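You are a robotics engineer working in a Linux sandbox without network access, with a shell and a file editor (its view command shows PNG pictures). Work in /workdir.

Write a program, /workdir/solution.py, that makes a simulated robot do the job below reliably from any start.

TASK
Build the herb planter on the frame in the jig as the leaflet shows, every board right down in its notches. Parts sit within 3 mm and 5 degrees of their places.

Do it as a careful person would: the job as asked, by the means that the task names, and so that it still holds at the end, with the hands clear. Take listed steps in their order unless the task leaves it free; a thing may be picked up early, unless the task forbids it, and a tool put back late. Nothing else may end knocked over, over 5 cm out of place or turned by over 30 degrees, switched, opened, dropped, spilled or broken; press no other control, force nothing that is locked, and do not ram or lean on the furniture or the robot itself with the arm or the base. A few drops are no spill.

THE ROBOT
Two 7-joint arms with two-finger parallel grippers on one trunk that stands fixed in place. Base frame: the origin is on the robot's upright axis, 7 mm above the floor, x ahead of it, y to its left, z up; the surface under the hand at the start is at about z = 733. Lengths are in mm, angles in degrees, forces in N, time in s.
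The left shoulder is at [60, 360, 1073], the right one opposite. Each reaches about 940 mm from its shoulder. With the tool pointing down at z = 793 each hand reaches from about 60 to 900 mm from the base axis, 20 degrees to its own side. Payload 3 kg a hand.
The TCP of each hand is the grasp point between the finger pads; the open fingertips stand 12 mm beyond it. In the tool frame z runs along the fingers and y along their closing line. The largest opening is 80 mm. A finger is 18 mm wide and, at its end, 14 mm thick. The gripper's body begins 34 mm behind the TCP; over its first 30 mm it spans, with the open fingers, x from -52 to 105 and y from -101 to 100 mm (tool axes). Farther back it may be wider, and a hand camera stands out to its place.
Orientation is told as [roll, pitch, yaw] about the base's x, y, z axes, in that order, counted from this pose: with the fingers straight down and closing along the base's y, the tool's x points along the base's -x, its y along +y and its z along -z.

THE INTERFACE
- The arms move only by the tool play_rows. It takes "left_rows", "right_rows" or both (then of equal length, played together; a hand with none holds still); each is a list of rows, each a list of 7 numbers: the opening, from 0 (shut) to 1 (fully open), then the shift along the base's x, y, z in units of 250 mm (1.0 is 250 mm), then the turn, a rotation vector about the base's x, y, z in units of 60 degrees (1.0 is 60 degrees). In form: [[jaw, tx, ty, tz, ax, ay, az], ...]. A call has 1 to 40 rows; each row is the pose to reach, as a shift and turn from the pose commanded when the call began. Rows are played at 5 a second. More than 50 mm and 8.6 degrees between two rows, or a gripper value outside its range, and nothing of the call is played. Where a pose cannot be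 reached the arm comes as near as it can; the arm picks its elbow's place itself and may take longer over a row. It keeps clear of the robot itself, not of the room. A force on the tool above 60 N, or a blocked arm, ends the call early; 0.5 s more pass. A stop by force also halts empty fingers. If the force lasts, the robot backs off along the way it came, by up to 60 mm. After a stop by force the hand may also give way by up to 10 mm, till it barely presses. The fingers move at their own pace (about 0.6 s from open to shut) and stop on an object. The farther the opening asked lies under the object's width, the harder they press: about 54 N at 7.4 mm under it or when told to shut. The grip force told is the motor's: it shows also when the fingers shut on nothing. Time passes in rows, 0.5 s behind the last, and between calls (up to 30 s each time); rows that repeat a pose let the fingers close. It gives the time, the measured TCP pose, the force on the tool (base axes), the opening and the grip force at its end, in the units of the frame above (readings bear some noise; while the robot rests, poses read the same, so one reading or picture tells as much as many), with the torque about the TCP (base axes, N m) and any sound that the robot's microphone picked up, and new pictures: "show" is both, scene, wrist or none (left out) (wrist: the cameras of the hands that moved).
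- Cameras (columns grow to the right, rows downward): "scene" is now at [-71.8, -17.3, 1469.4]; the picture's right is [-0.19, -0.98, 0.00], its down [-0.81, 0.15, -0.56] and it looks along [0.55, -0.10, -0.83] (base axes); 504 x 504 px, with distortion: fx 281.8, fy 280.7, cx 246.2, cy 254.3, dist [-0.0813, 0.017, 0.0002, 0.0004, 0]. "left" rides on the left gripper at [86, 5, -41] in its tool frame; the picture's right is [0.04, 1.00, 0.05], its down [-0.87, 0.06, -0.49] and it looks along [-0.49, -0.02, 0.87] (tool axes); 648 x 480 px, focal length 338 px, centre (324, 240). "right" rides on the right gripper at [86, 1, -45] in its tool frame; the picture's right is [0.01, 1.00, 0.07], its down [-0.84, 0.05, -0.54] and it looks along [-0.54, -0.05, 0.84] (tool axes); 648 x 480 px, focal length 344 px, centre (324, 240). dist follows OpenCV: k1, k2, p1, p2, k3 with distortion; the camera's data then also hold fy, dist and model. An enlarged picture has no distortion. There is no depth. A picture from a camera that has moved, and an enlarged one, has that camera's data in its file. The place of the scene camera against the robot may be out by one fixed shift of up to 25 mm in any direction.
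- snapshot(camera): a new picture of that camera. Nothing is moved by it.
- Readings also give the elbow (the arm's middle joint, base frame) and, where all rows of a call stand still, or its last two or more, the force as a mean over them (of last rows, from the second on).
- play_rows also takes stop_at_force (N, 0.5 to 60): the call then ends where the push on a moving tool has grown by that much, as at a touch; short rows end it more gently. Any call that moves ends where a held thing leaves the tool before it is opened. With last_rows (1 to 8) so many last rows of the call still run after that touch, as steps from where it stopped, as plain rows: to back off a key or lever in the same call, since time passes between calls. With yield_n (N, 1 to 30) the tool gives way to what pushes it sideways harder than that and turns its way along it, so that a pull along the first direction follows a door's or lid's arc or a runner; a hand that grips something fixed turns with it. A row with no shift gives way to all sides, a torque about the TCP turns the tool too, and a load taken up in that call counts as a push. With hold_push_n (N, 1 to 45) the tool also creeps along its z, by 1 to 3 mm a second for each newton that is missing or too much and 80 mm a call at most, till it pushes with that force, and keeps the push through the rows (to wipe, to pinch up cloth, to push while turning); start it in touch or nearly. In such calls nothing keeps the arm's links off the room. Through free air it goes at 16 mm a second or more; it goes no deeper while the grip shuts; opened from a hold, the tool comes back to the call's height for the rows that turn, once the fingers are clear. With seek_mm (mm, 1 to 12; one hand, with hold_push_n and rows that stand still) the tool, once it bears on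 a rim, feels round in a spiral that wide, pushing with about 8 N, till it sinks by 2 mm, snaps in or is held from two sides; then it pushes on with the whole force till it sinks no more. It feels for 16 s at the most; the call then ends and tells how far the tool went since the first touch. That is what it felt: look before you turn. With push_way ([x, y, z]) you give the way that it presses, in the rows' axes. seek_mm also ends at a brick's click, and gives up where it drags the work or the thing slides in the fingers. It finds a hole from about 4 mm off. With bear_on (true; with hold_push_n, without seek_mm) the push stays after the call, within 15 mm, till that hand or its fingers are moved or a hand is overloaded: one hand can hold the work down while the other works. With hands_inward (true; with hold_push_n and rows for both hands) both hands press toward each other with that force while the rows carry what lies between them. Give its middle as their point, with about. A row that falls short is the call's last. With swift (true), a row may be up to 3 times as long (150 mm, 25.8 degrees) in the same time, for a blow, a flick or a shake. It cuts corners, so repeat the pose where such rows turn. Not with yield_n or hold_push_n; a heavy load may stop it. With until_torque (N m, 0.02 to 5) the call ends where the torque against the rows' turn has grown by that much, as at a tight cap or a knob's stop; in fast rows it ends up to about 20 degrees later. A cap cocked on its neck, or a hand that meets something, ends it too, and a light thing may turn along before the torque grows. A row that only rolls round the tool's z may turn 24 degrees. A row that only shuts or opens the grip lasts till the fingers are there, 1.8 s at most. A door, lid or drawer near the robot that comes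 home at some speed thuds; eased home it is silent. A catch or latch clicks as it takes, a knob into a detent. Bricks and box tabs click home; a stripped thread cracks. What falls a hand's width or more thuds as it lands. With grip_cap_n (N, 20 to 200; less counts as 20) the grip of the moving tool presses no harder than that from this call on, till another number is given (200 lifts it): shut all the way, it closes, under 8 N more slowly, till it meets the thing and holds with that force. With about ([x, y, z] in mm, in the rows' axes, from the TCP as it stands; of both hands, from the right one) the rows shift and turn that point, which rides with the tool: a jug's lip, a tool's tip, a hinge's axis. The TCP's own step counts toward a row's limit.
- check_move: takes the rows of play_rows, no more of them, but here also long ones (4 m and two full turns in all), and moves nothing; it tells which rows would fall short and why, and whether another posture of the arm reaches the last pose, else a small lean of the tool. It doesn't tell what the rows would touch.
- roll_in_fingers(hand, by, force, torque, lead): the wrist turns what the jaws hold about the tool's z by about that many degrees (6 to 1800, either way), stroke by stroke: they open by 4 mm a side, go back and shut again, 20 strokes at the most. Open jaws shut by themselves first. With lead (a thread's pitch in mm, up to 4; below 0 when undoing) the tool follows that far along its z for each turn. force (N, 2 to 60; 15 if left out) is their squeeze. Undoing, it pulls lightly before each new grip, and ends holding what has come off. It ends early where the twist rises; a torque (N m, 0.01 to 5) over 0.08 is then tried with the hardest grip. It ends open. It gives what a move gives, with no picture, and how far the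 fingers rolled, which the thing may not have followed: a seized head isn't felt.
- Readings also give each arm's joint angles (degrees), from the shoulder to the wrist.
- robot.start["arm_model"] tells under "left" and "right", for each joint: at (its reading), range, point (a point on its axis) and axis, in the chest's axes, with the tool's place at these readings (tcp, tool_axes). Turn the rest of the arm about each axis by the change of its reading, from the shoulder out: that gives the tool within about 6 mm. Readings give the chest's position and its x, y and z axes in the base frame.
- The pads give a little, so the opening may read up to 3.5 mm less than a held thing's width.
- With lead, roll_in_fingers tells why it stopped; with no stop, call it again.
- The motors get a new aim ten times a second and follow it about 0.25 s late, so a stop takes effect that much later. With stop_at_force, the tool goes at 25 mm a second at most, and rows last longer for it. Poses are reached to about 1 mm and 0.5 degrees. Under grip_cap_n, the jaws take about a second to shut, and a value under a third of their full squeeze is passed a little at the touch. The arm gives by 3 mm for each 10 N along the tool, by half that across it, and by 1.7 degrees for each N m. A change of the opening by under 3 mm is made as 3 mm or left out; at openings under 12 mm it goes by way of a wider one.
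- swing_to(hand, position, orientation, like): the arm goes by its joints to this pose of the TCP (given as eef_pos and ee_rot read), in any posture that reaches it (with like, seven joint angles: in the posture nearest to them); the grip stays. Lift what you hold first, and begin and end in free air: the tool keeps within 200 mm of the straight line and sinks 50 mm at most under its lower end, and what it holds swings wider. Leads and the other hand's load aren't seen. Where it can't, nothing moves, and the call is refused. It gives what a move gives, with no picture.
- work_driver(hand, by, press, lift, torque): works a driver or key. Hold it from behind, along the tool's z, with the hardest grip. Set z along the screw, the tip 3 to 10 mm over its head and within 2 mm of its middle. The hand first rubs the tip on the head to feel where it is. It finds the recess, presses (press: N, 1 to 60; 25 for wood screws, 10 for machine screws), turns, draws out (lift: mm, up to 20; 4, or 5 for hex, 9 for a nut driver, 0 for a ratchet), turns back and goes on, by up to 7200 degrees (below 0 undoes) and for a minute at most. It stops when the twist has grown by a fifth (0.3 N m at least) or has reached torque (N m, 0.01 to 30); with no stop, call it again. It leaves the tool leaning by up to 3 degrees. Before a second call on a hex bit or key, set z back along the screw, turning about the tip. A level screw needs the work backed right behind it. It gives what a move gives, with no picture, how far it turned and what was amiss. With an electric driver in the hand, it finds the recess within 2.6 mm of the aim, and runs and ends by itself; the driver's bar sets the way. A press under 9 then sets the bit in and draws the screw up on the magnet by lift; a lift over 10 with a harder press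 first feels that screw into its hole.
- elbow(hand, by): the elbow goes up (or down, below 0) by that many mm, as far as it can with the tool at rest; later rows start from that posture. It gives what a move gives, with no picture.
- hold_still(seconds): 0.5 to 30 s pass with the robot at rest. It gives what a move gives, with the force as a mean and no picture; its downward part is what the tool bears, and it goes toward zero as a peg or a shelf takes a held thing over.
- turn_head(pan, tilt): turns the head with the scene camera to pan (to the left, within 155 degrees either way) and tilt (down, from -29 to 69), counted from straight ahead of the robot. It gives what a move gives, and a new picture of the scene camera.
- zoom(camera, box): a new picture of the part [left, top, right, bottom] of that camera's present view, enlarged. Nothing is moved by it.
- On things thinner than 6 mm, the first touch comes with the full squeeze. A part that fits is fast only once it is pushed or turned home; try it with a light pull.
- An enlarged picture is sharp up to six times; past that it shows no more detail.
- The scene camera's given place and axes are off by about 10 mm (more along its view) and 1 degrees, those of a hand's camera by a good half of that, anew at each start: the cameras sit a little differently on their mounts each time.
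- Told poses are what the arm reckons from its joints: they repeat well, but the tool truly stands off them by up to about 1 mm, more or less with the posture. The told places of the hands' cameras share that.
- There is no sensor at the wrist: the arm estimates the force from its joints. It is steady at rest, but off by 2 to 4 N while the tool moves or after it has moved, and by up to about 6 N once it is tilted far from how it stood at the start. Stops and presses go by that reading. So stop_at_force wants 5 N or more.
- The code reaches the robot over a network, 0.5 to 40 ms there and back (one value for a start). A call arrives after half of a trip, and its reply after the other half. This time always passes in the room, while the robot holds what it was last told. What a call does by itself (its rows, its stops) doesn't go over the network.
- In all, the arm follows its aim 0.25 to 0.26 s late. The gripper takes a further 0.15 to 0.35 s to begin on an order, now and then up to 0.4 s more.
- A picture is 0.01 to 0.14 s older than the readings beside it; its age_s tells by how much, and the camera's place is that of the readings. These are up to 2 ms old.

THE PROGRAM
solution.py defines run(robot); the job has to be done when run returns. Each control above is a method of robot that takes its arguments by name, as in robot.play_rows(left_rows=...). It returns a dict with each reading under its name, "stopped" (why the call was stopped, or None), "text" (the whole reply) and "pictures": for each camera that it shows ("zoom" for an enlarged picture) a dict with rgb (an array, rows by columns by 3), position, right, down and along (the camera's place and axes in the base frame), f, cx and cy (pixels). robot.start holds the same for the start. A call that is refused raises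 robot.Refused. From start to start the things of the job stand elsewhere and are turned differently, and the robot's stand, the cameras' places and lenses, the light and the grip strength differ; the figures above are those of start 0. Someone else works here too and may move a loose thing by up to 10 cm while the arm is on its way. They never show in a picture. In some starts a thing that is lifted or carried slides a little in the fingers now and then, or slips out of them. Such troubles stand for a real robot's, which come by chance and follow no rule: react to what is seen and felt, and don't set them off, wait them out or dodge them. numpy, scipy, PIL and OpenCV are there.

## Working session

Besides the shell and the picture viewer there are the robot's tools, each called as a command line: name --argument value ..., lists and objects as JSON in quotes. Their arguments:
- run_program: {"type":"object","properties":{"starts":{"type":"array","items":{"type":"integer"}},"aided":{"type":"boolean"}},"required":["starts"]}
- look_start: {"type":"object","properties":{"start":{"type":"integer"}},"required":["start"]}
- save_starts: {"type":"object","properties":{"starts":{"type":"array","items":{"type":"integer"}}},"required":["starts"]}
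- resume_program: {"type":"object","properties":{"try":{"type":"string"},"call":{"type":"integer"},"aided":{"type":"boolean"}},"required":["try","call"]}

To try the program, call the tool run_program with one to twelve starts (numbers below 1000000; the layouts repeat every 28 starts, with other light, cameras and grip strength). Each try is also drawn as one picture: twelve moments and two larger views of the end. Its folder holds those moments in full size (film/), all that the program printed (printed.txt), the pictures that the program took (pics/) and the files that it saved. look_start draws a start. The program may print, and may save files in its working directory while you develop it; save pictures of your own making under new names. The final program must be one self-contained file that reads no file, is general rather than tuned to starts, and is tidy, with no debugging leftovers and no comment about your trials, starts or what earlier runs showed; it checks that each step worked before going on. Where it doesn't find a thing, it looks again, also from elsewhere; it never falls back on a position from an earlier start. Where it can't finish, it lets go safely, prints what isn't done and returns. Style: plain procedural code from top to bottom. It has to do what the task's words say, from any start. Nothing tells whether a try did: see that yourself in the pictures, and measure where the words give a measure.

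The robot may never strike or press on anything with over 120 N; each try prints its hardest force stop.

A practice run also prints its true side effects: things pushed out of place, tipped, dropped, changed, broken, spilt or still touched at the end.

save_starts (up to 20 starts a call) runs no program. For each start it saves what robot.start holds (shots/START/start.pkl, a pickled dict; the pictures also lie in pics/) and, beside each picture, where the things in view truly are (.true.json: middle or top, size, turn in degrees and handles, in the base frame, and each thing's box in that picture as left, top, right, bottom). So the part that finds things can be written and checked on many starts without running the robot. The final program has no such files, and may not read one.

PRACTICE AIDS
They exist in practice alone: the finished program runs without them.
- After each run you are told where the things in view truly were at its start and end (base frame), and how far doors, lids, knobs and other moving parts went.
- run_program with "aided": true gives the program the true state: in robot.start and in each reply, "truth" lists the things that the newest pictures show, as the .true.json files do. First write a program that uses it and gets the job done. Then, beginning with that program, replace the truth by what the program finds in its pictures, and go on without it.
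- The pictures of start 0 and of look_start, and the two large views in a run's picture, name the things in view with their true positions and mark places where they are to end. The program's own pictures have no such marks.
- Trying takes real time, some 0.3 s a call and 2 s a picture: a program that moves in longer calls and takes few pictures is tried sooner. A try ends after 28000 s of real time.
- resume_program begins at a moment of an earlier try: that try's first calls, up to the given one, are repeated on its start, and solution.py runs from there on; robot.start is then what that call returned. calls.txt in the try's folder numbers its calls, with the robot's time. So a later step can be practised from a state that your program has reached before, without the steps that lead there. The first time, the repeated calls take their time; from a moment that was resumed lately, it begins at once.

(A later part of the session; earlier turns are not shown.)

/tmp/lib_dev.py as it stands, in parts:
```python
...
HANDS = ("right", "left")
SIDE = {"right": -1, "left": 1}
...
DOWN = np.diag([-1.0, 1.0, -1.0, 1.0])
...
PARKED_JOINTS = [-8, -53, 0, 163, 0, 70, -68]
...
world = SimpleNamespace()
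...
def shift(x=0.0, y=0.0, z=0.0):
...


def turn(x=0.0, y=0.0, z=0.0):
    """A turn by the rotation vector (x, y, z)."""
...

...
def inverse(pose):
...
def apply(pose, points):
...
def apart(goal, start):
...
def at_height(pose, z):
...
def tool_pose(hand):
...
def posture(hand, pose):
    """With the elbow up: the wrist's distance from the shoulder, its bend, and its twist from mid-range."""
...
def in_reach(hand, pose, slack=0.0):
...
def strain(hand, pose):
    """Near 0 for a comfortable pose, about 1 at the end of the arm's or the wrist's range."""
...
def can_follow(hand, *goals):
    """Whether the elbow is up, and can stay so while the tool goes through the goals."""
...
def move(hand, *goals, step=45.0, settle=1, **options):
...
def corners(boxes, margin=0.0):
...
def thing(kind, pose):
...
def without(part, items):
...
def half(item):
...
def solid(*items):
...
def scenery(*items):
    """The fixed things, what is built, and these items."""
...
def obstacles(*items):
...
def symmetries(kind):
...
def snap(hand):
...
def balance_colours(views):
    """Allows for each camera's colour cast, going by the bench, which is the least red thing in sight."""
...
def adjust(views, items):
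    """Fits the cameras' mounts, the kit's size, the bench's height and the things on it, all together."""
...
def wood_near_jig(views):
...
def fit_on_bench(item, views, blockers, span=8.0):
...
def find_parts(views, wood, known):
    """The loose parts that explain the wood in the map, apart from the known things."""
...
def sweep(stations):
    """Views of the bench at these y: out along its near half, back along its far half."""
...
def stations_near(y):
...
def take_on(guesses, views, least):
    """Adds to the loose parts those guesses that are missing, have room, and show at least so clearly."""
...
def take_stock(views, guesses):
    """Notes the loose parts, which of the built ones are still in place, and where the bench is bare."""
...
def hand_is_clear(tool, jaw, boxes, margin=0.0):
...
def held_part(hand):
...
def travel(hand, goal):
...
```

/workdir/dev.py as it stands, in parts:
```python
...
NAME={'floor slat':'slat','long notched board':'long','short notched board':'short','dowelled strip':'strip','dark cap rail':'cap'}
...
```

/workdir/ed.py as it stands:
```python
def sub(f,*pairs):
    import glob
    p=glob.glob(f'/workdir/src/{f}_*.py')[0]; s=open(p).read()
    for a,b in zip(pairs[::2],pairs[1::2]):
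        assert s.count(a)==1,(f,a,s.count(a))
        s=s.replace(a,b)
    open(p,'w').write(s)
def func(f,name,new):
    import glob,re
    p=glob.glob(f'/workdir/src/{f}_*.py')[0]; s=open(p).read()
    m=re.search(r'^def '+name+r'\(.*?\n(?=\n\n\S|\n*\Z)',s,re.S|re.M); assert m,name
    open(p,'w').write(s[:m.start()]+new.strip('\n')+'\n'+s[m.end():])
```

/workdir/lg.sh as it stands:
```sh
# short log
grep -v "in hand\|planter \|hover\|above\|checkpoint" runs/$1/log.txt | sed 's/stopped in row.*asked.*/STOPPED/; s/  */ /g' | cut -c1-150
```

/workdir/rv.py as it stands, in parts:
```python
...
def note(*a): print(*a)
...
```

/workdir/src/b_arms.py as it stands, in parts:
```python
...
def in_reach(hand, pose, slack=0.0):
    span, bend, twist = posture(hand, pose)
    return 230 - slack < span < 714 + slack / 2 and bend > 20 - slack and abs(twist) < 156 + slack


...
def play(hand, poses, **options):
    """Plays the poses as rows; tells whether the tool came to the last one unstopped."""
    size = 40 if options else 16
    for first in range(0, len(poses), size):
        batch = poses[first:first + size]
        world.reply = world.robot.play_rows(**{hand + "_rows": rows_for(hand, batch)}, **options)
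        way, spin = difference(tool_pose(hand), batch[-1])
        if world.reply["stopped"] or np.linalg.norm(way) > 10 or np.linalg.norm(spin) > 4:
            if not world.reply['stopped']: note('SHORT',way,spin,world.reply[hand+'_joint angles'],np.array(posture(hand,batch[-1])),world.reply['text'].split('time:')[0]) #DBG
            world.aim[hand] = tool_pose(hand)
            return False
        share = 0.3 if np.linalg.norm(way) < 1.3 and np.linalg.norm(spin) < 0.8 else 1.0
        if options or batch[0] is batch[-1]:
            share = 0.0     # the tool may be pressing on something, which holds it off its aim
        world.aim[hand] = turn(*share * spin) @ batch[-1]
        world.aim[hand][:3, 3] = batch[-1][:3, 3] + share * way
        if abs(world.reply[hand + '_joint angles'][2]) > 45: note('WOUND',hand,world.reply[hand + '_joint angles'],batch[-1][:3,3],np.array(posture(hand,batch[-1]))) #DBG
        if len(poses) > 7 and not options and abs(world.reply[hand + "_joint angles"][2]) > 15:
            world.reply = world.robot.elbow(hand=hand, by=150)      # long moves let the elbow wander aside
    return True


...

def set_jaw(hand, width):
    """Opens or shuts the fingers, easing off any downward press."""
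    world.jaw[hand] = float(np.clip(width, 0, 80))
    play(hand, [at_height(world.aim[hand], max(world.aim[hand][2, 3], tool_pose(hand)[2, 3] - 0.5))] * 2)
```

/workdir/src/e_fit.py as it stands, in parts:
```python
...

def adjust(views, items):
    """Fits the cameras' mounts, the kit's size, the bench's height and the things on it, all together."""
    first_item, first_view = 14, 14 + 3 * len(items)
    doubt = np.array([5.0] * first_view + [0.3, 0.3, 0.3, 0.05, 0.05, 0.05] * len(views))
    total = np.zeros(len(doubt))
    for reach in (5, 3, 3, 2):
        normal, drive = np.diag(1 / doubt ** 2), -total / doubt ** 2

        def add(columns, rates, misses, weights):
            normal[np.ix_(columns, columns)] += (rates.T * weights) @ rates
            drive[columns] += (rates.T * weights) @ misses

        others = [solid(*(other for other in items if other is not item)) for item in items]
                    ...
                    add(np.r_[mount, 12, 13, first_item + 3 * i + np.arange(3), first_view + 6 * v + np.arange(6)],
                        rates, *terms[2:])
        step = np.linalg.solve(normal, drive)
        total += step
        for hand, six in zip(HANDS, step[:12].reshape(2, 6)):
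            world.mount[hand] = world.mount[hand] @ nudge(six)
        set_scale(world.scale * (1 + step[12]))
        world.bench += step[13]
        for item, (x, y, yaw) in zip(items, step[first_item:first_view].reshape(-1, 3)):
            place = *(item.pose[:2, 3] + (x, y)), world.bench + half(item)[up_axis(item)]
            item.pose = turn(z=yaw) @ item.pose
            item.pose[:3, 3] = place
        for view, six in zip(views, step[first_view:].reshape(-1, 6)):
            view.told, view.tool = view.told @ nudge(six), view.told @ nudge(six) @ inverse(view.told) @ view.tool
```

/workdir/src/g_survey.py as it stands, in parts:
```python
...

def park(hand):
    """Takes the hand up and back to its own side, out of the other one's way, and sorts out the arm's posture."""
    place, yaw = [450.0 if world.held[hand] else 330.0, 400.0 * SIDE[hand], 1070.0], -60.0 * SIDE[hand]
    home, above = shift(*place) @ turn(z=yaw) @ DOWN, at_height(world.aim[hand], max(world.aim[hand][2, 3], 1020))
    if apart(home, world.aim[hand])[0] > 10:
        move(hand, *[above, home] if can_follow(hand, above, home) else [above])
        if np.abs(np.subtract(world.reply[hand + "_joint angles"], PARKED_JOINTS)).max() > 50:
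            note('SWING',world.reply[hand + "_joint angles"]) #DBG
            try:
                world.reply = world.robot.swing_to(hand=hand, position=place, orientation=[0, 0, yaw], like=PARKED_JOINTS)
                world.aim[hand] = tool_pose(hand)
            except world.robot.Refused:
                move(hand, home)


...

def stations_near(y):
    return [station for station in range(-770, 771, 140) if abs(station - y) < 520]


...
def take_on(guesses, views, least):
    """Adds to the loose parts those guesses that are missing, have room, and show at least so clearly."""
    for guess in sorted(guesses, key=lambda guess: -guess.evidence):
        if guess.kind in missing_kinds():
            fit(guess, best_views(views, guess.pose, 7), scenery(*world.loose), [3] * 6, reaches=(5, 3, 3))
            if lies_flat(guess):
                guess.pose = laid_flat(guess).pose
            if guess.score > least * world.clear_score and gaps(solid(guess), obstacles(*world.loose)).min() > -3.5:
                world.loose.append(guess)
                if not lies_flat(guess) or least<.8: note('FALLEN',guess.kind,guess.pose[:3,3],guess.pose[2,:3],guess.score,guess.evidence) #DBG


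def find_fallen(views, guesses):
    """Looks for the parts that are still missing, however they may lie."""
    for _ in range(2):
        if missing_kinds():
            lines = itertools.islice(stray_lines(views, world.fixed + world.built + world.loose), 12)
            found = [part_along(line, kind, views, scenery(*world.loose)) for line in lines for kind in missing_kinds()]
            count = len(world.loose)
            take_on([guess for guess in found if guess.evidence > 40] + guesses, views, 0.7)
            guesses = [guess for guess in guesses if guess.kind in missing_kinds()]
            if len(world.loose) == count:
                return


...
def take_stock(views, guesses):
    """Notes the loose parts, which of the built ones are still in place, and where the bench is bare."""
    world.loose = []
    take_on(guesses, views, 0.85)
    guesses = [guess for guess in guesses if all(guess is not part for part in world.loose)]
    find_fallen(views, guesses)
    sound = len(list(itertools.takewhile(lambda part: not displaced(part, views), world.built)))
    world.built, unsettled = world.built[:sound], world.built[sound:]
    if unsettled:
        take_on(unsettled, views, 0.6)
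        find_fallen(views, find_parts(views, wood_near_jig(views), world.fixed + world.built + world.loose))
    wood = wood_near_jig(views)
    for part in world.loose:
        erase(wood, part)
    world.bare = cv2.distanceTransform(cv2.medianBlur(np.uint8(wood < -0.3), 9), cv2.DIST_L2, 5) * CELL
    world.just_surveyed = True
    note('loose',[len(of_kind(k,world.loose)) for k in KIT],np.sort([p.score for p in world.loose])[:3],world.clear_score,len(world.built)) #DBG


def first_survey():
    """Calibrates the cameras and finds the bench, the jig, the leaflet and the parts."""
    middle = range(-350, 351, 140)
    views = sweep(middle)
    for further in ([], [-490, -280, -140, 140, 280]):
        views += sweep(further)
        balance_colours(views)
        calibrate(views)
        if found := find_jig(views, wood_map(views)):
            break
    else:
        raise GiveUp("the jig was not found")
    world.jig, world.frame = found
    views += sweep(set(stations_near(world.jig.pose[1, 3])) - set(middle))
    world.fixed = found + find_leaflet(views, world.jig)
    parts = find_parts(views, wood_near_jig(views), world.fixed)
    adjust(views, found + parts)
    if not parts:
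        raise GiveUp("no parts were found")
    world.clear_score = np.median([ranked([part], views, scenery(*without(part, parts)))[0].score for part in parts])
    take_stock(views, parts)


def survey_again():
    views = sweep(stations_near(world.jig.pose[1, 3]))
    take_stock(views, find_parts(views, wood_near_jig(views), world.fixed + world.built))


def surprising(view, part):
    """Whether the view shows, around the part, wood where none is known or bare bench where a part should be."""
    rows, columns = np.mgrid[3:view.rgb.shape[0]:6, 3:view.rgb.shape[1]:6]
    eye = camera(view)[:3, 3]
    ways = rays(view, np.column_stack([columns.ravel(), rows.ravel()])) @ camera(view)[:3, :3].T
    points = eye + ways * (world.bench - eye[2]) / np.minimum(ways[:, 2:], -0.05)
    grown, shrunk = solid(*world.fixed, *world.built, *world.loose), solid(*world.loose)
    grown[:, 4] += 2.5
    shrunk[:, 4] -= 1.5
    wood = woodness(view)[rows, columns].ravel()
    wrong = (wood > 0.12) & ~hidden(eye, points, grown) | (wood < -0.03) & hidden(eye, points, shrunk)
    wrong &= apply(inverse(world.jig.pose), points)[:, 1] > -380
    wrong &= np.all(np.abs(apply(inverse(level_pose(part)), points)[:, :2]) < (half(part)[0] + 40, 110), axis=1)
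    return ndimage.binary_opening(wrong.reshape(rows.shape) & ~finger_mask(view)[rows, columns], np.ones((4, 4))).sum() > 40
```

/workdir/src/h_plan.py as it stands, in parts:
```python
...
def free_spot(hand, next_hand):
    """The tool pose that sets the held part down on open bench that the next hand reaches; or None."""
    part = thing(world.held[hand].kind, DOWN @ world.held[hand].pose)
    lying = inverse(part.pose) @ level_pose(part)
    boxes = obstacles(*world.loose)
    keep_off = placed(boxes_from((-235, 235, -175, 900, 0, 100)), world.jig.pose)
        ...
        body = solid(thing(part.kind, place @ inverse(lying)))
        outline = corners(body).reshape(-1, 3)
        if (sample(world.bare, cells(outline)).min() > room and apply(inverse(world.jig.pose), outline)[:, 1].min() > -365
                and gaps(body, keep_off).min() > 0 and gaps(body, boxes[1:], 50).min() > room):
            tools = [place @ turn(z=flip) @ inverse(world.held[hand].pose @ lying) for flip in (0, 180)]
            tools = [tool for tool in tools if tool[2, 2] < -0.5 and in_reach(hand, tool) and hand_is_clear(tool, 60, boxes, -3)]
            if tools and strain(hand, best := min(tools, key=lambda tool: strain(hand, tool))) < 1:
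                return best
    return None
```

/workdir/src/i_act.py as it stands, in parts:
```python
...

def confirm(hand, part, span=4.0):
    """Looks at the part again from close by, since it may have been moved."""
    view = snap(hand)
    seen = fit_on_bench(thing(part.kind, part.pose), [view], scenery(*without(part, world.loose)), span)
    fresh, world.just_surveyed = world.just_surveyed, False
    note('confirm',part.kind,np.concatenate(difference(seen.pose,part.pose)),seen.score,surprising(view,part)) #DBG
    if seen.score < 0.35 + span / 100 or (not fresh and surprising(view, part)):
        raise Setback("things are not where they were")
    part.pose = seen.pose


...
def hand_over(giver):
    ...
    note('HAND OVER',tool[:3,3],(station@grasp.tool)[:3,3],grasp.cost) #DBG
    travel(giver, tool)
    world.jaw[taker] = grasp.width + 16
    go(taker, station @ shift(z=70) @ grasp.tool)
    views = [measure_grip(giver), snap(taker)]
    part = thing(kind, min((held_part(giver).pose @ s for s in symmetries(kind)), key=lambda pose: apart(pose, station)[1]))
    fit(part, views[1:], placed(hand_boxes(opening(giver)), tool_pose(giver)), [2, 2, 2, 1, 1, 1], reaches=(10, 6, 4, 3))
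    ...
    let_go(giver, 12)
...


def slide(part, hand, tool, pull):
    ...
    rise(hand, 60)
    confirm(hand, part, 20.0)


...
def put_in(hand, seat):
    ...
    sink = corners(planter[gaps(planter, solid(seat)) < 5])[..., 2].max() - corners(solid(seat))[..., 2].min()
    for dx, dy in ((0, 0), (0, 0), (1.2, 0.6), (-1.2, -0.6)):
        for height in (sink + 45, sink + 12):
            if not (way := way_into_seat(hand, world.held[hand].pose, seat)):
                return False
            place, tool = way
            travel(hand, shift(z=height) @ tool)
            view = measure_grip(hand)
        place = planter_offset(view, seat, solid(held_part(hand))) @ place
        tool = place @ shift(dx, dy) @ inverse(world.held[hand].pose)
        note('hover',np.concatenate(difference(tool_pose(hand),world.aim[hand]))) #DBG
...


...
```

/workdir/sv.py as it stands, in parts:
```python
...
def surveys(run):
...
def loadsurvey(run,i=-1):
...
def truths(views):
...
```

```bash
cd /workdir && cp -r src src_bak3 && grep -h " confirm " runs/01[56]_*/log.txt runs/021_*/log.txt | sed 's/.*\] //' | awk '{print $1}' | sort -n | head -20 | tr '\n' ' '; echo; grep -h " SEATED " runs/01[56]_*/log.txt runs/021_*/log.txt | sed 's/.*\] //' | sort -n | head -20 | tr '\n' ' '; echo; bash lg.sh 021_start97 | tail -40; grep -h -E "SHORT|WOUND" runs/021_*/log.txt | cut -c1-260 | head -30
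```

```text
0.13 0.3 0.34 0.35 0.37 0.39 0.41 0.43 0.43 0.48 0.49 0.5 0.52 0.54 0.54 0.54 0.55 0.55 0.56 0.57 
0.56 0.61 0.61 0.64 0.65 0.65 0.65 0.66 0.66 0.66 0.66 0.66 0.67 0.67 0.67 0.67 0.67 0.67 0.67 0.68 
 271 431.6 FALLEN cap [ 356.91 -465.94 742.22] [0. 0.02 1. ] 0.76 132.61
 271 431.6 built slat (np.float64(0.8509108654210922), np.float64(0.9446096237782987)) 0.73 106.55
 271 431.6 built slat (np.float64(1.0229710746275729), np.float64(0.35266968173758273)) 0.63 93.84
 271 431.6 loose [1, 6, 6, 2, 2] [0.67 0.68 0.7 ] 0.62 2
 271 431.6 PICK right cap 2 [ 356.91 -465.94 742.22] grip [-21.26 0. 2.34] jaw 43.69 cost 3.38 False
 274 447.4 confirm cap [ 0.32 0.08 -0.01 0. 0. 0.18] 0.69 False
 276 451.1 feel [ 0.2 -0.07 0.35 0.15 -0.07 0.14] [0.9, -0.4, 0.3] None
 277 452.4 grip 26.6 27.69 54.3 [0.8, -0.4, 0.3]
 279 453.7 SET DOWN [ 348.67 -449.48 751.06]
 281 458.4 feel [ 0.23 -0.12 3.14 -0.15 0.25 0.07] [0.9, 1.2, 0.5] STOPPED
 283 460.6 PICK left slat 2 [ 418.89 -366.52 740.33] grip [ 8.78 0. 17.31] jaw 52.92 cost 7.96 True
 288 471.7 SHORT [-5.43 58.04 18.94] [-0.14 0.59 8.95] [54.7, 51.4, 13.6, 75.9, -24.7, 52.9, -93.9] [704.07 59.25 -64.54] 
 288 471.7 SETBACK the left hand was stopped: out of reach
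 289 472.4 SHORT [ 53.55 -530.92 -213.1 ] [ 5.87 -5.02 -83.82] [54.7, 51.4, 13.6, 76.0, -24.8, 52.8, -93.8] [304.09 64.36 -15.3 ] 
 289 472.4 SWING [54.7, 51.4, 13.6, 76.0, -24.8, 52.8, -93.8]
 333 527.4 built slat (np.float64(0.88977370027635), np.float64(0.9856150725155992)) 0.72 104.61
 333 527.4 built slat (np.float64(0.930767630248706), np.float64(0.47812168996511933)) 0.62 87.06
 333 527.4 loose [1, 6, 6, 2, 2] [0.67 0.68 0.71] 0.62 2
 333 527.4 PICK left slat 2 [ 418.53 -367.2 740.33] grip [ 8.78 0. 17.31] jaw 52.92 cost 7.97 True
 335 542.2 SHORT [-5.88 60.54 19.24] [-0.06 0.8 9.47] [54.6, 51.2, 13.6, 76.2, -24.5, 53.0, -93.5] [704.62 59.47 -64.44] 
 335 542.2 SETBACK the left hand was stopped: out of reach
 336 543.7 SHORT [ 53.55 -529.77 -212.2 ] [ 5.82 -4.81 -83.37] [54.6, 51.1, 13.6, 76.3, -24.5, 53.0, -93.5] [303.81 64.39 -15.26] 
 336 543.7 SWING [54.6, 51.1, 13.6, 76.3, -24.5, 53.0, -93.5]
 380 601.5 built slat (np.float64(0.860907871576926), np.float64(1.0189285122658809)) 0.69 90.83
 380 601.5 built slat (np.float64(0.9834414521371156), np.float64(0.5291561173513856)) 0.57 62.66
 380 601.5 loose [1, 6, 6, 2, 2] [0.66 0.67 0.72] 0.62 2
 380 601.5 PICK left slat 2 [ 418.66 -366.68 740.33] grip [ 8.78 0. 17.31] jaw 52.92 cost 7.96 True
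 383 617.9 SHORT [-4.81 56.8 17.44] [-0.13 0.49 8.85] [52.2, 52.4, 17.3, 75.2, -28.3, 53.8, -92.4] [704.13 59.28 -64.53] 
 383 617.9 SETBACK the left hand was stopped: out of reach
 384 619.4 SHORT [ 52.95 -533.08 -214.3 ] [ 5.86 -5.16 -83.9 ] [52.3, 52.4, 17.3, 75.2, -28.4, 53.7, -92.3] [304.33 64.35 -15.25] 
 384 619.4 SWING [52.3, 52.4, 17.3, 75.2, -28.4, 53.7, -92.3]
 428 673.6 built slat (np.float64(0.6114036460787284), np.float64(1.6639123851186435)) 0.72 108.81
 428 673.6 built slat (np.float64(1.0216229310298655), np.float64(0.15183151398867994)) 0.65 101.35
 428 673.6 loose [1, 6, 6, 2, 2] [0.69 0.7 0.71] 0.62 2
 428 673.6 PICK left slat 2 [ 418.78 -366.52 740.33] grip [ 8.78 0. 17.31] jaw 52.92 cost 7.96 True
 430 689.9 SHORT [-5.33 58.64 19.34] [-0.07 1. 9.39] [53.5, 51.6, 15.3, 75.7, -25.7, 53.5, -93.3] [704.02 59.23 -64.56] 
 430 689.9 SETBACK the left hand was stopped: out of reach
 431 691.3 SHORT [ 52.65 -530.48 -212.8 ] [ 5.94 -4.93 -83.51] [53.7, 51.5, 15.1, 76.1, -26.0, 53.2, -92.9] [303.96 64.34 -15.33] 
 431 691.3 SWING [53.7, 51.5, 15.1, 76.1, -26.0, 53.2, -92.9]
 432 695.0 END 2
 491  734.9 WOUND right [-39.1, 11.1, 77.1, 138.7, 69.5, 26.2, -25.7] [465.73  -5.03 963.45] [404.78  35.87 -14.37]
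 499  744.5 WOUND right [-39.2, 10.9, 77.0, 138.6, 69.2, 26.8, -25.1] [465.72  -4.9  964.4 ] [404.47  35.75 -14.36]
 500  746.2 WOUND right [-37.9, -21.2, 60.8, 141.7, 78.5, 60.2, -26.2] [ 465.49  -68.61 1027.97] [379.67  43.78 -23.23]
 501  747.1 WOUND right [-37.9, -21.2, 60.8, 141.7, 78.4, 60.1, -26.2] [ 465.4   -68.4  1028.28] [379.63  43.79 -23.29]
  58  106.2 SHORT [ 1.6   1.02 10.98] [-0.03 -0.46  0.3 ] [10.9, 71.1, 4.6, 57.4, -61.2, 36.6, -88.4] [692.91  34.64  43.13] 
  60  112.5 SHORT [ -1.91  -1.25 -11.4 ] [ 0.16  0.37 -0.15] [5.2, 56.2, 1.3, 78.3, -64.4, 28.2, -86.1] [642.41  27.52  39.11] 
 151  239.6 WOUND right [-21.3, 22.8, 54.6, 103.8, 2.8, 79.1, 30.2] [ 528.01  -52.81 1037.28] [566.01  81.68 -63.24]
 450  689.5 WOUND right [-20.4, 22.7, 53.6, 103.6, 3.2, 79.1, 30.3] [ 528.01  -52.81 1037.28] [566.01  81.68 -63.24]
 208  328.4 WOUND right [-60.6, 20.1, 102.5, 146.1, 59.1, 16.9, -16.8] [425.    -5.59 976.14] [372.24  33.76 -15.56]
 216  337.7 WOUND right [-74.0, 8.8, 114.7, 144.3, 73.3, 26.9, -25.4] [425.12  -5.59 976.1 ] [372.34  33.73 -15.6 ]
 217  339.4 WOUND right [-99.7, 27.5, 131.9, 152.3, 41.0, 27.2, -2.8] [ 425.12  -69.17 1039.81] [346.62  42.64 -26.35]
 218  340.3 WOUND right [-99.7, 27.4, 131.9, 152.3, 41.1, 27.2, -2.9] [ 425.15  -69.3  1039.86] [346.56  42.69 -26.27]
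 221  346.7 WOUND left [0.0, 29.7, 49.5, 126.2, -23.6, 49.3, 39.1] [378.2  -32.43 848.51] [462.35  45.65  62.28]
 400  605.7 WOUND right [-20.2, 5.9, 60.6, 138.0, 88.3, 20.8, -38.1] [477.73  -6.4  963.83] [397.22  25.63  -1.72]
 402  607.4 WOUND right [-20.2, 5.9, 60.4, 137.9, 88.1, 20.9, -38.0] [477.73  -6.4  963.83] [397.22  25.63  -1.72]
 410  616.6 WOUND right [-20.1, 6.1, 60.4, 137.9, 88.2, 20.8, -38.2] [477.73  -6.4  963.83] [397.22  25.63  -1.72]
 411  618.3 WOUND right [-21.2, -20.2, 50.3, 146.5, 85.2, 45.0, -29.2] [ 462.11  -69.07 1026.51] [352.65  30.76 -16.27]
 438  655.4 SHORT [ -1.01  -1.4  -50.6 ] [ 0.1  -0.08  0.16] [33.9, 65.6, 2.8, 29.3, -19.8, 95.1, -60.2] [730.04  99.99  16.95] 
 511  760.7 WOUND left [-41.6, 14.8, 79.5, 138.8, 64.2, 23.9, -23.0] [467.55   5.42 962.86] [406.06  35.97  14.27]
 519  770.3 WOUND left [-35.0, 9.7, 72.4, 138.1, 69.8, 28.2, -26.0] [467.69   5.45 962.75] [406.21  35.98  14.25]
 520  772.0 WOUND left [-37.2, -19.7, 60.3, 141.4, 77.1, 59.0, -26.4] [ 467.72   69.05 1026.42] [381.73  43.99  22.99]
 521  772.9 WOUND left [-37.2, -19.6, 60.3, 141.3, 77.1, 59.0, -26.4] [ 467.74   68.95 1026.69] [381.8   44.    22.96]
 379  564.1 WOUND right [-5.3, 25.5, 46.8, 135.3, 1.2, 32.9, 71.6] [392.31   4.27 839.13] [430.69  38.22 -94.23]
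 162  272.2 WOUND right [-88.1, -29.9, 109.4, 163.2, 147.9, 25.3, 64.2] [ 383.81 -366.65  805.56] [299.84  14.84 -45.47]
 164  274.3 WOUND right [-109.4, -14.5, 119.5, 159.9, 161.4, 17.4, 33.9] [ 383.81 -366.65  805.56] [299.84  14.84 -45.47]
 167  279.9 WOUND right [-116.9, -29.7, 133.0, 158.2, 161.6, 29.0, 44.4] [ 383.1 -366.6  751.2] [312.21  24.1  -45.6 ]
 168  281.0 WOUND right [-109.0, -18.2, 121.0, 160.1, 159.6, 20.0, 38.9] [ 383.1 -366.6  796.2] [301.03  16.45 -46.  ]
 169  285.0 WOUND right [-129.2, 7.3, 117.9, 155.9, 18.7, 50.7, 30.8] [ 383.19 -366.63  874.06] [317.71  53.24 -69.8 ]
 171  289.5 WOUND right [-123.8, 26.1, 134.8, 155.7, -44.2, 71.8, -27.5] [ 383.19 -366.63  951.9 ] [303.25  61.15  -5.14]
 173  292.8 SHORT [ -0.09  -0.07 -26.8 ] [  0.03  -0.16 -43.05] [-135.4, 56.3, 138.8, 172.2, -72.2, 62.3, -81.4] [165.95  23.14 138.2 ] 
```

```bash
cd /workdir && cat > e40.py <<'EOF'
from ed import *
sub('b','''    return 230 - slack < span < 714 + slack / 2 and bend > 20 - slack and abs(twist) < 156 + slack
''','''    own_side = min(SIDE[hand] * pose[1, 3], SIDE[hand] * (pose[1, 3] - 207 * pose[1, 2])) > -240 - slack
    return own_side and 230 - slack < span < 714 + slack / 2 and bend > 20 - slack and abs(twist) < 156 + slack
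''',
'''        if world.reply["stopped"] or np.linalg.norm(way) > 10 or np.linalg.norm(spin) > 4:
''','''        if world.reply["stopped"] or (not options and (np.linalg.norm(way) > 10 or np.linalg.norm(spin) > 4)):
''',
'''def set_jaw(hand, width):''','''def swing(hand, pose, joints):
    """Takes the tool to the pose in the posture nearest to these joint angles, if the arm can."""
    angles = Rotation.from_matrix((pose @ DOWN)[:3, :3]).as_euler("xyz", degrees=True)
    note('SWING',hand,world.reply[hand + "_joint angles"]) #DBG
    try:
        world.reply = world.robot.swing_to(hand=hand, position=pose[:3, 3].tolist(), orientation=angles.tolist(), like=joints)
        world.aim[hand] = tool_pose(hand)
    except world.robot.Refused:
        note('SWING refused') #DBG
        move(hand, pose)
    note('swung',world.reply[hand + "_joint angles"]) #DBG


def set_jaw(hand, width):''')
func('g','park','''
def park(hand):
    """Takes the hand up and back to its own side, out of the other one's way, and sorts out the arm's posture."""
    home = shift(450 if world.held[hand] else 330, 400 * SIDE[hand], 1070) @ turn(z=-60 * SIDE[hand]) @ DOWN
    above = at_height(world.aim[hand], max(world.aim[hand][2, 3], 1020))
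    if apart(home, world.aim[hand])[0] > 10:
        move(hand, *[above, home] if can_follow(hand, above, home) else [above])
        if np.abs(np.subtract(world.reply[hand + "_joint angles"], PARKED_JOINTS)).max() > 50:
            swing(hand, home, PARKED_JOINTS)
''')
sub('i','''    travel(giver, tool)
''','''    travel(giver, tool)
    first, second, third, *rest = world.reply[giver + "_joint angles"]
    if abs(third) > 45:     # the upper arm has wound up against the shoulder
        swing(giver, tool, [first + third, second * float(np.cos(np.radians(third))), 0, *rest])
''',
'''def confirm(hand, part, span=4.0):''','''def confirm(hand, part, spans=(4,)):''',
'''    view = snap(hand)
    seen = fit_on_bench(thing(part.kind, part.pose), [view], scenery(*without(part, world.loose)), span)
''','''    view, seen = snap(hand), thing(part.kind, part.pose)
    for span in spans:
        fit_on_bench(seen, [view], scenery(*without(part, world.loose)), span)
''',
'''seen.score < 0.35 + span / 100 or''','''seen.score < 0.42 or''',
'''confirm(hand, part, 20.0)''','''confirm(hand, part, spans=(20, 10, 4))''')
sub('h','''        outline = corners(body).reshape(-1, 3)
''','''        outline = apply(place @ inverse(lying), world.shapes[part.kind].points)
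''')
sub('e','''def adjust(views, items):
    """Fits the cameras' mounts, the kit's size, the bench's height and the things on it, all together."""
    first_item, first_view = 14, 14 + 3 * len(items)
    doubt = np.array([5.0] * first_view + [0.3, 0.3, 0.3, 0.05, 0.05, 0.05] * len(views))
''','''def adjust(views, found, known=()):
    """Fits the views and the things found all together; with nothing known, also the mounts, kit size and bench height."""
    items = [*found, *known]
    first_item, first_view = 14, 14 + 3 * len(items)
    doubt = np.array([1e-6 if known else 5.0] * first_item + [5.0] * 3 * len(found) + [1e-6] * 3 * len(known)
                     + [0.3, 0.3, 0.3, 0.05, 0.05, 0.05] * len(views))
''','''zip(items, step[first_item:first_view].reshape(-1, 3)):''','''zip(found, step[first_item:first_view].reshape(-1, 3)):''')
sub('g','''def stations_near(y):
    return [station for station in range(-770, 771, 140) if abs(station - y) < 520]
''','''def stations_near_jig(offset=0):
    return [y for y in range(offset - 910, 911, 140) if abs(y - world.jig.pose[1, 3]) < 600 and abs(y) < 800]
''','''set(stations_near(world.jig.pose[1, 3]))''','''set(stations_near_jig())''',
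'''def survey_again():
    views = sweep(stations_near(world.jig.pose[1, 3]))
    take_stock(views, find_parts(views, wood_near_jig(views), world.fixed + world.built))
''','''def survey_again(attempt):
    """Looks over the bench again, from other places at each attempt."""
    views = sweep(stations_near_jig(50 * attempt % 140))
    parts = find_parts(views, wood_near_jig(views), world.fixed + world.built)
    adjust(views, parts, [world.jig, world.frame, *world.built])
    take_stock(views, parts)
''','''take_on(guesses, views, 0.85)''','''take_on(guesses, views, 0.8)''','''+ guesses, views, 0.7)''','''+ guesses, views, 0.65)''','''or least<.8''','''or least<.7''',
'''    wrong &= apply(inverse(world.jig.pose), points)[:, 1] > -380
''','''    wrong &= np.all(np.abs(apply(inverse(world.jig.pose), points)[:, :2]) < (600, 380), axis=1)
''')
sub('j','survey_again()','survey_again(setbacks)')
sub('z','''def survey_again():''','''def survey_again(k=0):''','_again()\n_play','_again(k)\n_play')
EOF
python e40.py; cat sv.py rv.py t19.py t21.py
```

```text
# survey views of a run: surveys(run) -> list of (views, checkpoint after)
from rv import *
import dev
dev.note=note
def surveys(run):
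    R=runviews(run); C=cps(run); out=[]; cur=[]
    ends=[int(l.split()[0]) for l in open(f'/workdir/runs/{run}/log.txt') if ' loose [' in l]
    last=0
    for e in ends:
        ks=[k for k in R if last<k<=e and R[k][0][3]['told'][2,3]>1090 and R[k][0][3]['jaw']>59]
        c=[k for k in C if k>=e]
        if c: out.append((ks,min(c)))
        last=e
    return R,C,out
def loadsurvey(run,i=-1):
    R,C,S=surveys(run); ks,c=S[i]; usecp(C[c]); grasps.cache_clear()
    return [mkview(R[k]) for k in ks]
def truths(views):
    T={}
    for v in views:
        for t in v.truth or []:
            if t['name'] in NAME: T[(t['name'],*np.round(np.array(t['centre'])/3))]=t
    out=[]
    for t in T.values():
        if all(np.linalg.norm(np.subtract(t['centre'],u['centre']))>4 for u in out): out.append(t)
    return out
def showmap(views,items,path='/tmp/m.png',k=1):
    w=wood_map(views); im=np.dstack([np.uint8(127+127*w)]*3)
    for it in items:
        cv2.polylines(im,[cv2.convexHull(cells(corners(solid(it))).reshape(-1,2).round().astype(np.int32))],True,(255,0,0),1)
    im=im.transpose(1,0,2)[::-1,::-1]; Image.fromarray(im).save(path); return im
# helpers to load the views of a run: from rv import *; R=runviews('010_start18'); v=use(R[call])
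from dev import *
import mk,json
def runviews(d):
    d='/workdir/runs/'+d
    pics=[p for p in sorted(glob.glob(d+'/pics/*.png'),key=lambda p:int(p.split('/')[-1].split('_')[0])) if not p.split('/')[-1].startswith('000')]
    recs=[r for r in mk.records(d) if r[0]=='view']
    pics=pics[-len(recs):] if len(pics)>=len(recs) else pics
    return {r[1]:(r,p) for r,p in zip(recs,pics)}
def setworld(st):
    st=dict(st); ls=st.pop('leaflet_shape'); world.shapes={'leaflet':ls}; vars(world).update(st)
    if 'scale' in st: set_scale(world.scale)
def mkview(rp):
    r,p=rp; rgb=np.asarray(Image.open(p).convert('RGB'))
    return SimpleNamespace(rgb=rgb,smooth=cv2.GaussianBlur(np.float32(rgb),(0,0),0.8),truth=r[4],**r[3])
def use(rp):
    setworld(rp[0][2]); return mkview(rp)
def cps(d): return {r[1]:r for r in mk.records('/workdir/runs/'+d) if r[0]=='cp'}
def usecp(r):
    setworld(r[2]); world.bare=np.float32(cv2.imdecode(r[3],0)); world.robot=SimpleNamespace(start=r[4])
def note(*a): print(*a)
if __name__=='__main__':
    R=runviews(sys.argv[1]); ims=[]
    for c in sys.argv[2:]:
        v=use(R[int(c)]); its=[*world.fixed[:2],*world.built,*world.loose]
        if world.held[v.hand]: its.append(thing(world.held[v.hand].kind,v.tool@world.held[v.hand].pose))
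        k=2 if len(sys.argv)<4 else 1.25 if len(sys.argv)<7 else 0.85
        ims.append(draw(v,its,k))
    n=1 if len(ims)==1 else 2 if len(ims)<5 else 3
    while len(ims)%n: ims.append(ims[0]*0)
    Image.fromarray(np.vstack([np.hstack(ims[i:i+n]) for i in range(0,len(ims),n)])).save('/tmp/v.png')
# on-bench fits in the drop scenes against truth
from sv import *
for run in sys.argv[1:]:
    V=loadsurvey(run); world.grey={h:0. for h in HANDS}; balance_colours(V); T=truths(V); t0=time.time()
    wood = np.where(around(world.jig, -660, 660, -395, 420), wood_map(V), 0)
    P=sorted(find_parts(V,wood,world.fixed+world.built),key=lambda p:p.score)
    pickle.dump(P,open(f'/tmp/{run}.pkl','wb'))
    med=np.median([p.score for p in P])
    print('==',run,'built',len(world.built),'found',len(P),'need',19-len(world.built),'median %.2f'%med,'t %.0f'%(time.time()-t0),len(V),len(T))
    o=[]
    for p in P:
        d=min([np.linalg.norm(np.subtract(t['centre'],p.pose[:3,3])) for t in T if NAME[t['name']]==p.kind],default=999)
        if d>(9 if p.kind=='strip' else 2.5) or p.score<.88*med: o.append(f"{p.kind}{up_axis(p)} {p.score:.2f} d{d:.0f}")
    print('  fits:',' | '.join(o))
    for t in T:
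        d=min([np.linalg.norm(np.subtract(t['centre'],p.pose[:3,3])) for p in P+world.built if NAME[t['name']]==p.kind],default=999)
        if d>(9 if 'strip' in t['name'] else 2.5): print('  miss',NAME[t['name']],np.round(t['centre']),'h %.0f'%(t['centre'][2]-world.bench),{k:v for k,v in t.items() if k not in('name','centre','box','box_px')} if run==sys.argv[1] else '')
from sv import *
for run in sys.argv[1:]:
    R,C,S=surveys(run); cs=np.median([p.score for p in C[S[0][1]][2]['loose']])
    V=loadsurvey(run); world.grey={h:0. for h in HANDS}; balance_colours(V); T=truths(V); t0=time.time(); world.clear_score=cs
    P=pickle.load(open(f'/tmp/{run}.pkl','rb'))
    print('==',run)
    take_stock(V,P); print('t %.0f'%(time.time()-t0))
    pickle.dump((world.loose,world.built),open(f'/tmp/{run}_st.pkl','wb'))
    for p in world.loose:
        if not lies_flat(p):
            t0=time.time(); pl=plan_pick(p); print('   plan',p.kind,pl and (pl.hand,round(pl.cost,1),round(pl.grasp.cost,1),pl.serves,(p.pose@inverse(pl.grip))[:3,2]),'t %.1f'%(time.time()-t0))
```

```bash
cd /workdir && cat > e41.py <<'EOF'
from ed import *
func('h','way_into_seat','''
def can_seat(hand, tool, seat, spare=0.0):
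    """Whether the hand can come down to this pose over the seat, with so much to spare."""
    low = shift(z=-spare) @ tool
    return (tool[2, 2] < -0.7 and in_reach(hand, low) and in_reach(hand, shift(z=70) @ tool, 6.0)
            and hand_is_clear(low, 2 * half(seat)[1] + 2 * spare, obstacles(*world.loose), -1))


def way_into_seat(hand, grip, seat, spare=0.0):
    """The seat's pose, turned as the hand can best serve it with the part at grip, and the tool's pose there; or None."""
    ways = [(pose, pose @ inverse(grip)) for pose in (seat.pose @ turned for turned in symmetries(seat.kind))]
    return min((way for way in ways if can_seat(hand, way[1], seat, spare)), key=lambda way: strain(hand, way[1]), default=None)
''')
sub('h','''            tools = [tool for tool in tools if tool[2, 2] < -0.5 and in_reach(hand, tool) and hand_is_clear(tool, 60, boxes, -3)]
            if tools and strain(hand, best := min(tools, key=lambda tool: strain(hand, tool))) < 1:
                return best
''','''            for tool in sorted(tools, key=lambda tool: strain(hand, tool)):
                if (all(in_reach(hand, pose) and strain(hand, pose) < 1 for pose in (tool, shift(z=60) @ tool))
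                        and tool[2, 2] < -0.5 and hand_is_clear(tool, 60, boxes, -3)):
                    return tool
''')
sub('i','''    for dx, dy in ((0, 0), (0, 0), (1.2, 0.6), (-1.2, -0.6)):
        for height in (sink + 45, sink + 12):
            if not (way := way_into_seat(hand, world.held[hand].pose, seat)):
                return False
            place, tool = way
''','''    if not (way := way_into_seat(hand, world.held[hand].pose, seat)):
        return False
    for dx, dy in ((0, 0), (0, 0), (1.2, 0.6), (-1.2, -0.6)):
        for height in (sink + 45, sink + 12):
            if not can_seat(hand, tool := way[0] @ inverse(world.held[hand].pose), seat):
                return False
''','solid(held_part(hand))) @ place\n','solid(held_part(hand))) @ way[0]\n')
EOF
python e41.py; python mk.py final; cat dev.py | head -30
cat > t28.py <<'EOF'
from sv import *
for a in sys.argv[1:]:
    run,i=a.split(':'); R,C,S=surveys(run); i=int(i)
    V=loadsurvey(run,i); T=truths(V); t0=time.time()
    if not hasattr(world,'clear_score') or run<'02':
        world.grey={h:0. for h in HANDS}; balance_colours(V); world.clear_score=np.median([p.score for p in C[S[0][1]][2]['loose']])
    print('==',a,len(V),len(S))
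    told=[v.told for v in V]; s0=world.scale
    P=find_parts(V,wood_near_jig(V),world.fixed+world.built); t1=time.time()
    adjust(V,P,[world.jig,world.frame,*world.built]); print('t %.0f %.0f'%(t1-t0,time.time()-t1),'moved',np.max([apart(v.told,t) for v,t in zip(V,told)],axis=0),world.scale-s0)
    take_stock(V,P); print('t %.0f'%(time.time()-t0))
    print(np.round([min([np.linalg.norm(np.subtract(t['centre'],p.pose[:3,3])[:2]) for t in T if NAME[t['name']]==p.kind],default=999) for p in world.loose],1))
EOF
(python t28.py 021_start28:1 021_start39:-1 021_start66:1 > /tmp/a.txt 2>&1 &  python t28.py 021_start40:1 021_start40:-1 021_start28:-1 > /tmp/b.txt 2>&1; wait); cat /tmp/a.txt /tmp/b.txt | sed 's/np.float64//g; s/\([0-9]\.[0-9][0-9]\)[0-9]*/\1/g'
```

```text
1591 lines
import pickle,glob,numpy as np,cv2,time,sys
from mont import mont
from PIL import Image
_src=''.join(open(f).read() for f in sorted(glob.glob('/workdir/src/[a-m]_*.py')))
open('/tmp/lib_dev.py','w').write(_src)
exec(compile(_src,'/tmp/lib_dev.py','exec'))
np.set_printoptions(precision=2,suppress=True,linewidth=200)
def load(path):
    d,truth=pickle.load(open(path,'rb'))
    world.mount={h:np.eye(4) for h in HANDS}; world.mount_doubt=9.; world.grey={}; world.shapes={}
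    world.robot=SimpleNamespace(start=d[0]['read'])
    views=[]; world.reply=d[0]['read']; world.bracket={p['cam']:inverse(tool_pose(p['cam']))@told_camera(p) for p in d[1:3]}
    for p in d:
        if p['cam'] in HANDS and p['position'][1]<(520 if 'start10' in path else 400):
            views.append(make_view(p['cam'],p))
    return views,truth
def loadcal(d):
    import os
    views,truth=load(d+'/pics.pkl')
    if not os.path.exists(d+'/cal.pkl'):
        P=None; calibrate(views); balance_colours(views); z=world.bench
        pickle.dump((world.mount,world.grey,P,z),open(d+'/cal.pkl','wb'))
    world.mount,world.grey,P,world.bench=pickle.load(open(d+'/cal.pkl','rb')); world.mount_doubt=2.
    return views,truth,P
def draw(v,items,k=2,extra=None):
    im=cv2.resize(v.rgb,None,fx=k,fy=k,interpolation=cv2.INTER_CUBIC)
    for it in items:
        P,px,n=visible_edges(v,it,solid(*[o for o in items if o is not it]))
        for p in px: cv2.circle(im,tuple((((p+.5)*k-.5)*8).round().astype(int)),8,(0,255,255),-1,cv2.LINE_AA,3)
    return im[::-1,::-1].copy()
== 021_start28:1 18 3
t 8 1 moved [1.07 0.24] -5.78e-09
built slat ((0.30), (0.47)) 0.80 30.88
built slat ((0.23), (0.80)) 0.76 53.43
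built slat ((0.12), (0.43)) 0.83 41.18
built long ((0.67), (0.24)) 0.71 117.73
built long ((1.39), (0.85)) 0.63 79.50
built short ((0.58), (0.45)) 0.63 86.02
built short ((0.83), (0.66)) 0.66 88.84
built long ((1.47), (0.46)) 0.65 91.90
built long ((1.03), (0.68)) 0.60 71.41
built short ((0.49), (0.35)) 0.60 69.97
built short ((0.94), (0.84)) 0.66 85.32
built long ((0.91), (0.51)) 0.77 222.09
built long ((0.33), (0.35)) 0.76 187.42
built short ((0.64), (0.41)) 0.72 196.77
built short ((0.31), (0.18)) 0.71 212.13
loose [0, 0, 0, 2, 2] [0.83 0.85 0.89] 0.74 15
t 11
[999.    7.7 999.    0.1]
== 021_start39:-1 18 3
t 9 2 moved [0.65 0.14] 4.78e-09
built slat ((0.58), (0.20)) 0.83 49.89
built slat ((0.63), (0.40)) 0.79 74.35
built slat ((0.63), (0.29)) 0.86 65.13
built long ((0.78), (1.09)) 0.70 82.90
built long ((0.42), (0.55)) 0.74 141.70
built short ((0.55), (0.36)) 0.61 70.81
built short ((0.86), (0.49)) 0.54 36.10
built long ((0.70), (0.88)) 0.60 72.65
built long ((0.80), (0.18)) 0.64 92.44
built short ((1.13), (0.30)) 0.67 98.43
built short ((0.34), (0.52)) 0.72 161.68
built long ((0.34), (0.28)) 0.79 284.55
built long ((0.42), (0.43)) 0.74 226.02
built short ((0.21), (0.21)) 0.77 236.85
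loose [0, 0, 1, 2, 2] [0.79 0.83 0.86] 0.80 14
t 12
[  0.7 999.  999.    0.9 501.3]
== 021_start66:1 18 2
t 7 1 moved [0.92 0.14] -2.31e-09
built slat ((0.60), (0.57)) 0.81 53.68
built slat ((0.31), (0.57)) 0.80 65.56
built slat ((0.35), (0.50)) 0.84 55.82
built long ((0.40), (1.01)) 0.71 100.22
built long ((0.10), (0.93)) 0.65 64.05
built short ((0.36), (0.30)) 0.58 40.84
built short ((0.22), (0.99)) 0.62 75.28
built long ((0.96), (0.27)) 0.64 87.85
built long ((1.05), (0.25)) 0.57 47.61
built short ((0.23), (0.50)) 0.61 56.89
built short ((0.52), (0.70)) 0.64 90.50
built long ((0.50), (0.18)) 0.68 100.47
built long ((0.52), (0.79)) 0.72 167.68
built short ((0.28), (0.20)) 0.74 207.44
built short ((0.78), (0.75)) 0.78 237.58
built strip ((0.69), (0.75)) 0.81 201.11
loose [0, 0, 0, 1, 2] [0.86 0.9  0.9 ] 0.82 16
t 9
[273.7 999.  999. ]
== 021_start40:1 18 2
t 24 1 moved [0.87 0.26] 3.57e-09
loose [3, 6, 6, 2, 2] [0.8  0.81 0.81] 0.71 0
t 26
[  0.7   0.4   0.9   0.4   0.8   1.1   0.7   0.6   0.9 999.    0.6 216.5   0.9   1.3 999.    0.4   0.7   0.9   1.6]
== 021_start40:-1 18 2
t 16 1 moved [0.87 0.26] 3.57e-09
loose [3, 6, 6, 2, 2] [0.8  0.81 0.81] 0.71 0
t 18
[  0.7   0.4   0.9   0.4   0.8   1.1   0.7   0.6   0.9 999.    0.6 216.5   0.9   1.3 999.    0.4   0.7   0.9   1.6]
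== 021_start28:-1 18 3
t 3 1 moved [0.88 0.16] -1.77e-09
built slat ((0.36), (0.27)) 0.78 25.80
built slat ((0.32), (0.52)) 0.74 44.21
built slat ((0.26), (0.23)) 0.83 36.32
built long ((0.87), (0.27)) 0.70 113.35
built long ((1.49), (0.32)) 0.65 80.28
built short ((0.64), (0.44)) 0.62 80.52
built short ((0.82), (0.75)) 0.66 79.97
built long ((1.45), (0.40)) 0.66 97.97
built long ((1.25), (0.40)) 0.58 60.60
built short ((0.74), (0.35)) 0.61 70.14
built short ((1.00), (0.92)) 0.64 71.66
built long ((0.87), (0.68)) 0.70 124.65
built long ((0.59), (0.33)) 0.75 178.08
built short ((0.03), (0.32)) 0.69 164.00
built short ((0.30), (0.11)) 0.71 191.55
built strip ((0.63), (1.17)) 0.73 113.39
loose [0, 0, 0, 1, 2] [0.85 0.88 0.9 ] 0.74 16
t 5
[999.  999.    0.1]
```

```bash
cd /workdir && python mk.py set=4
```

```text
1717 lines
```

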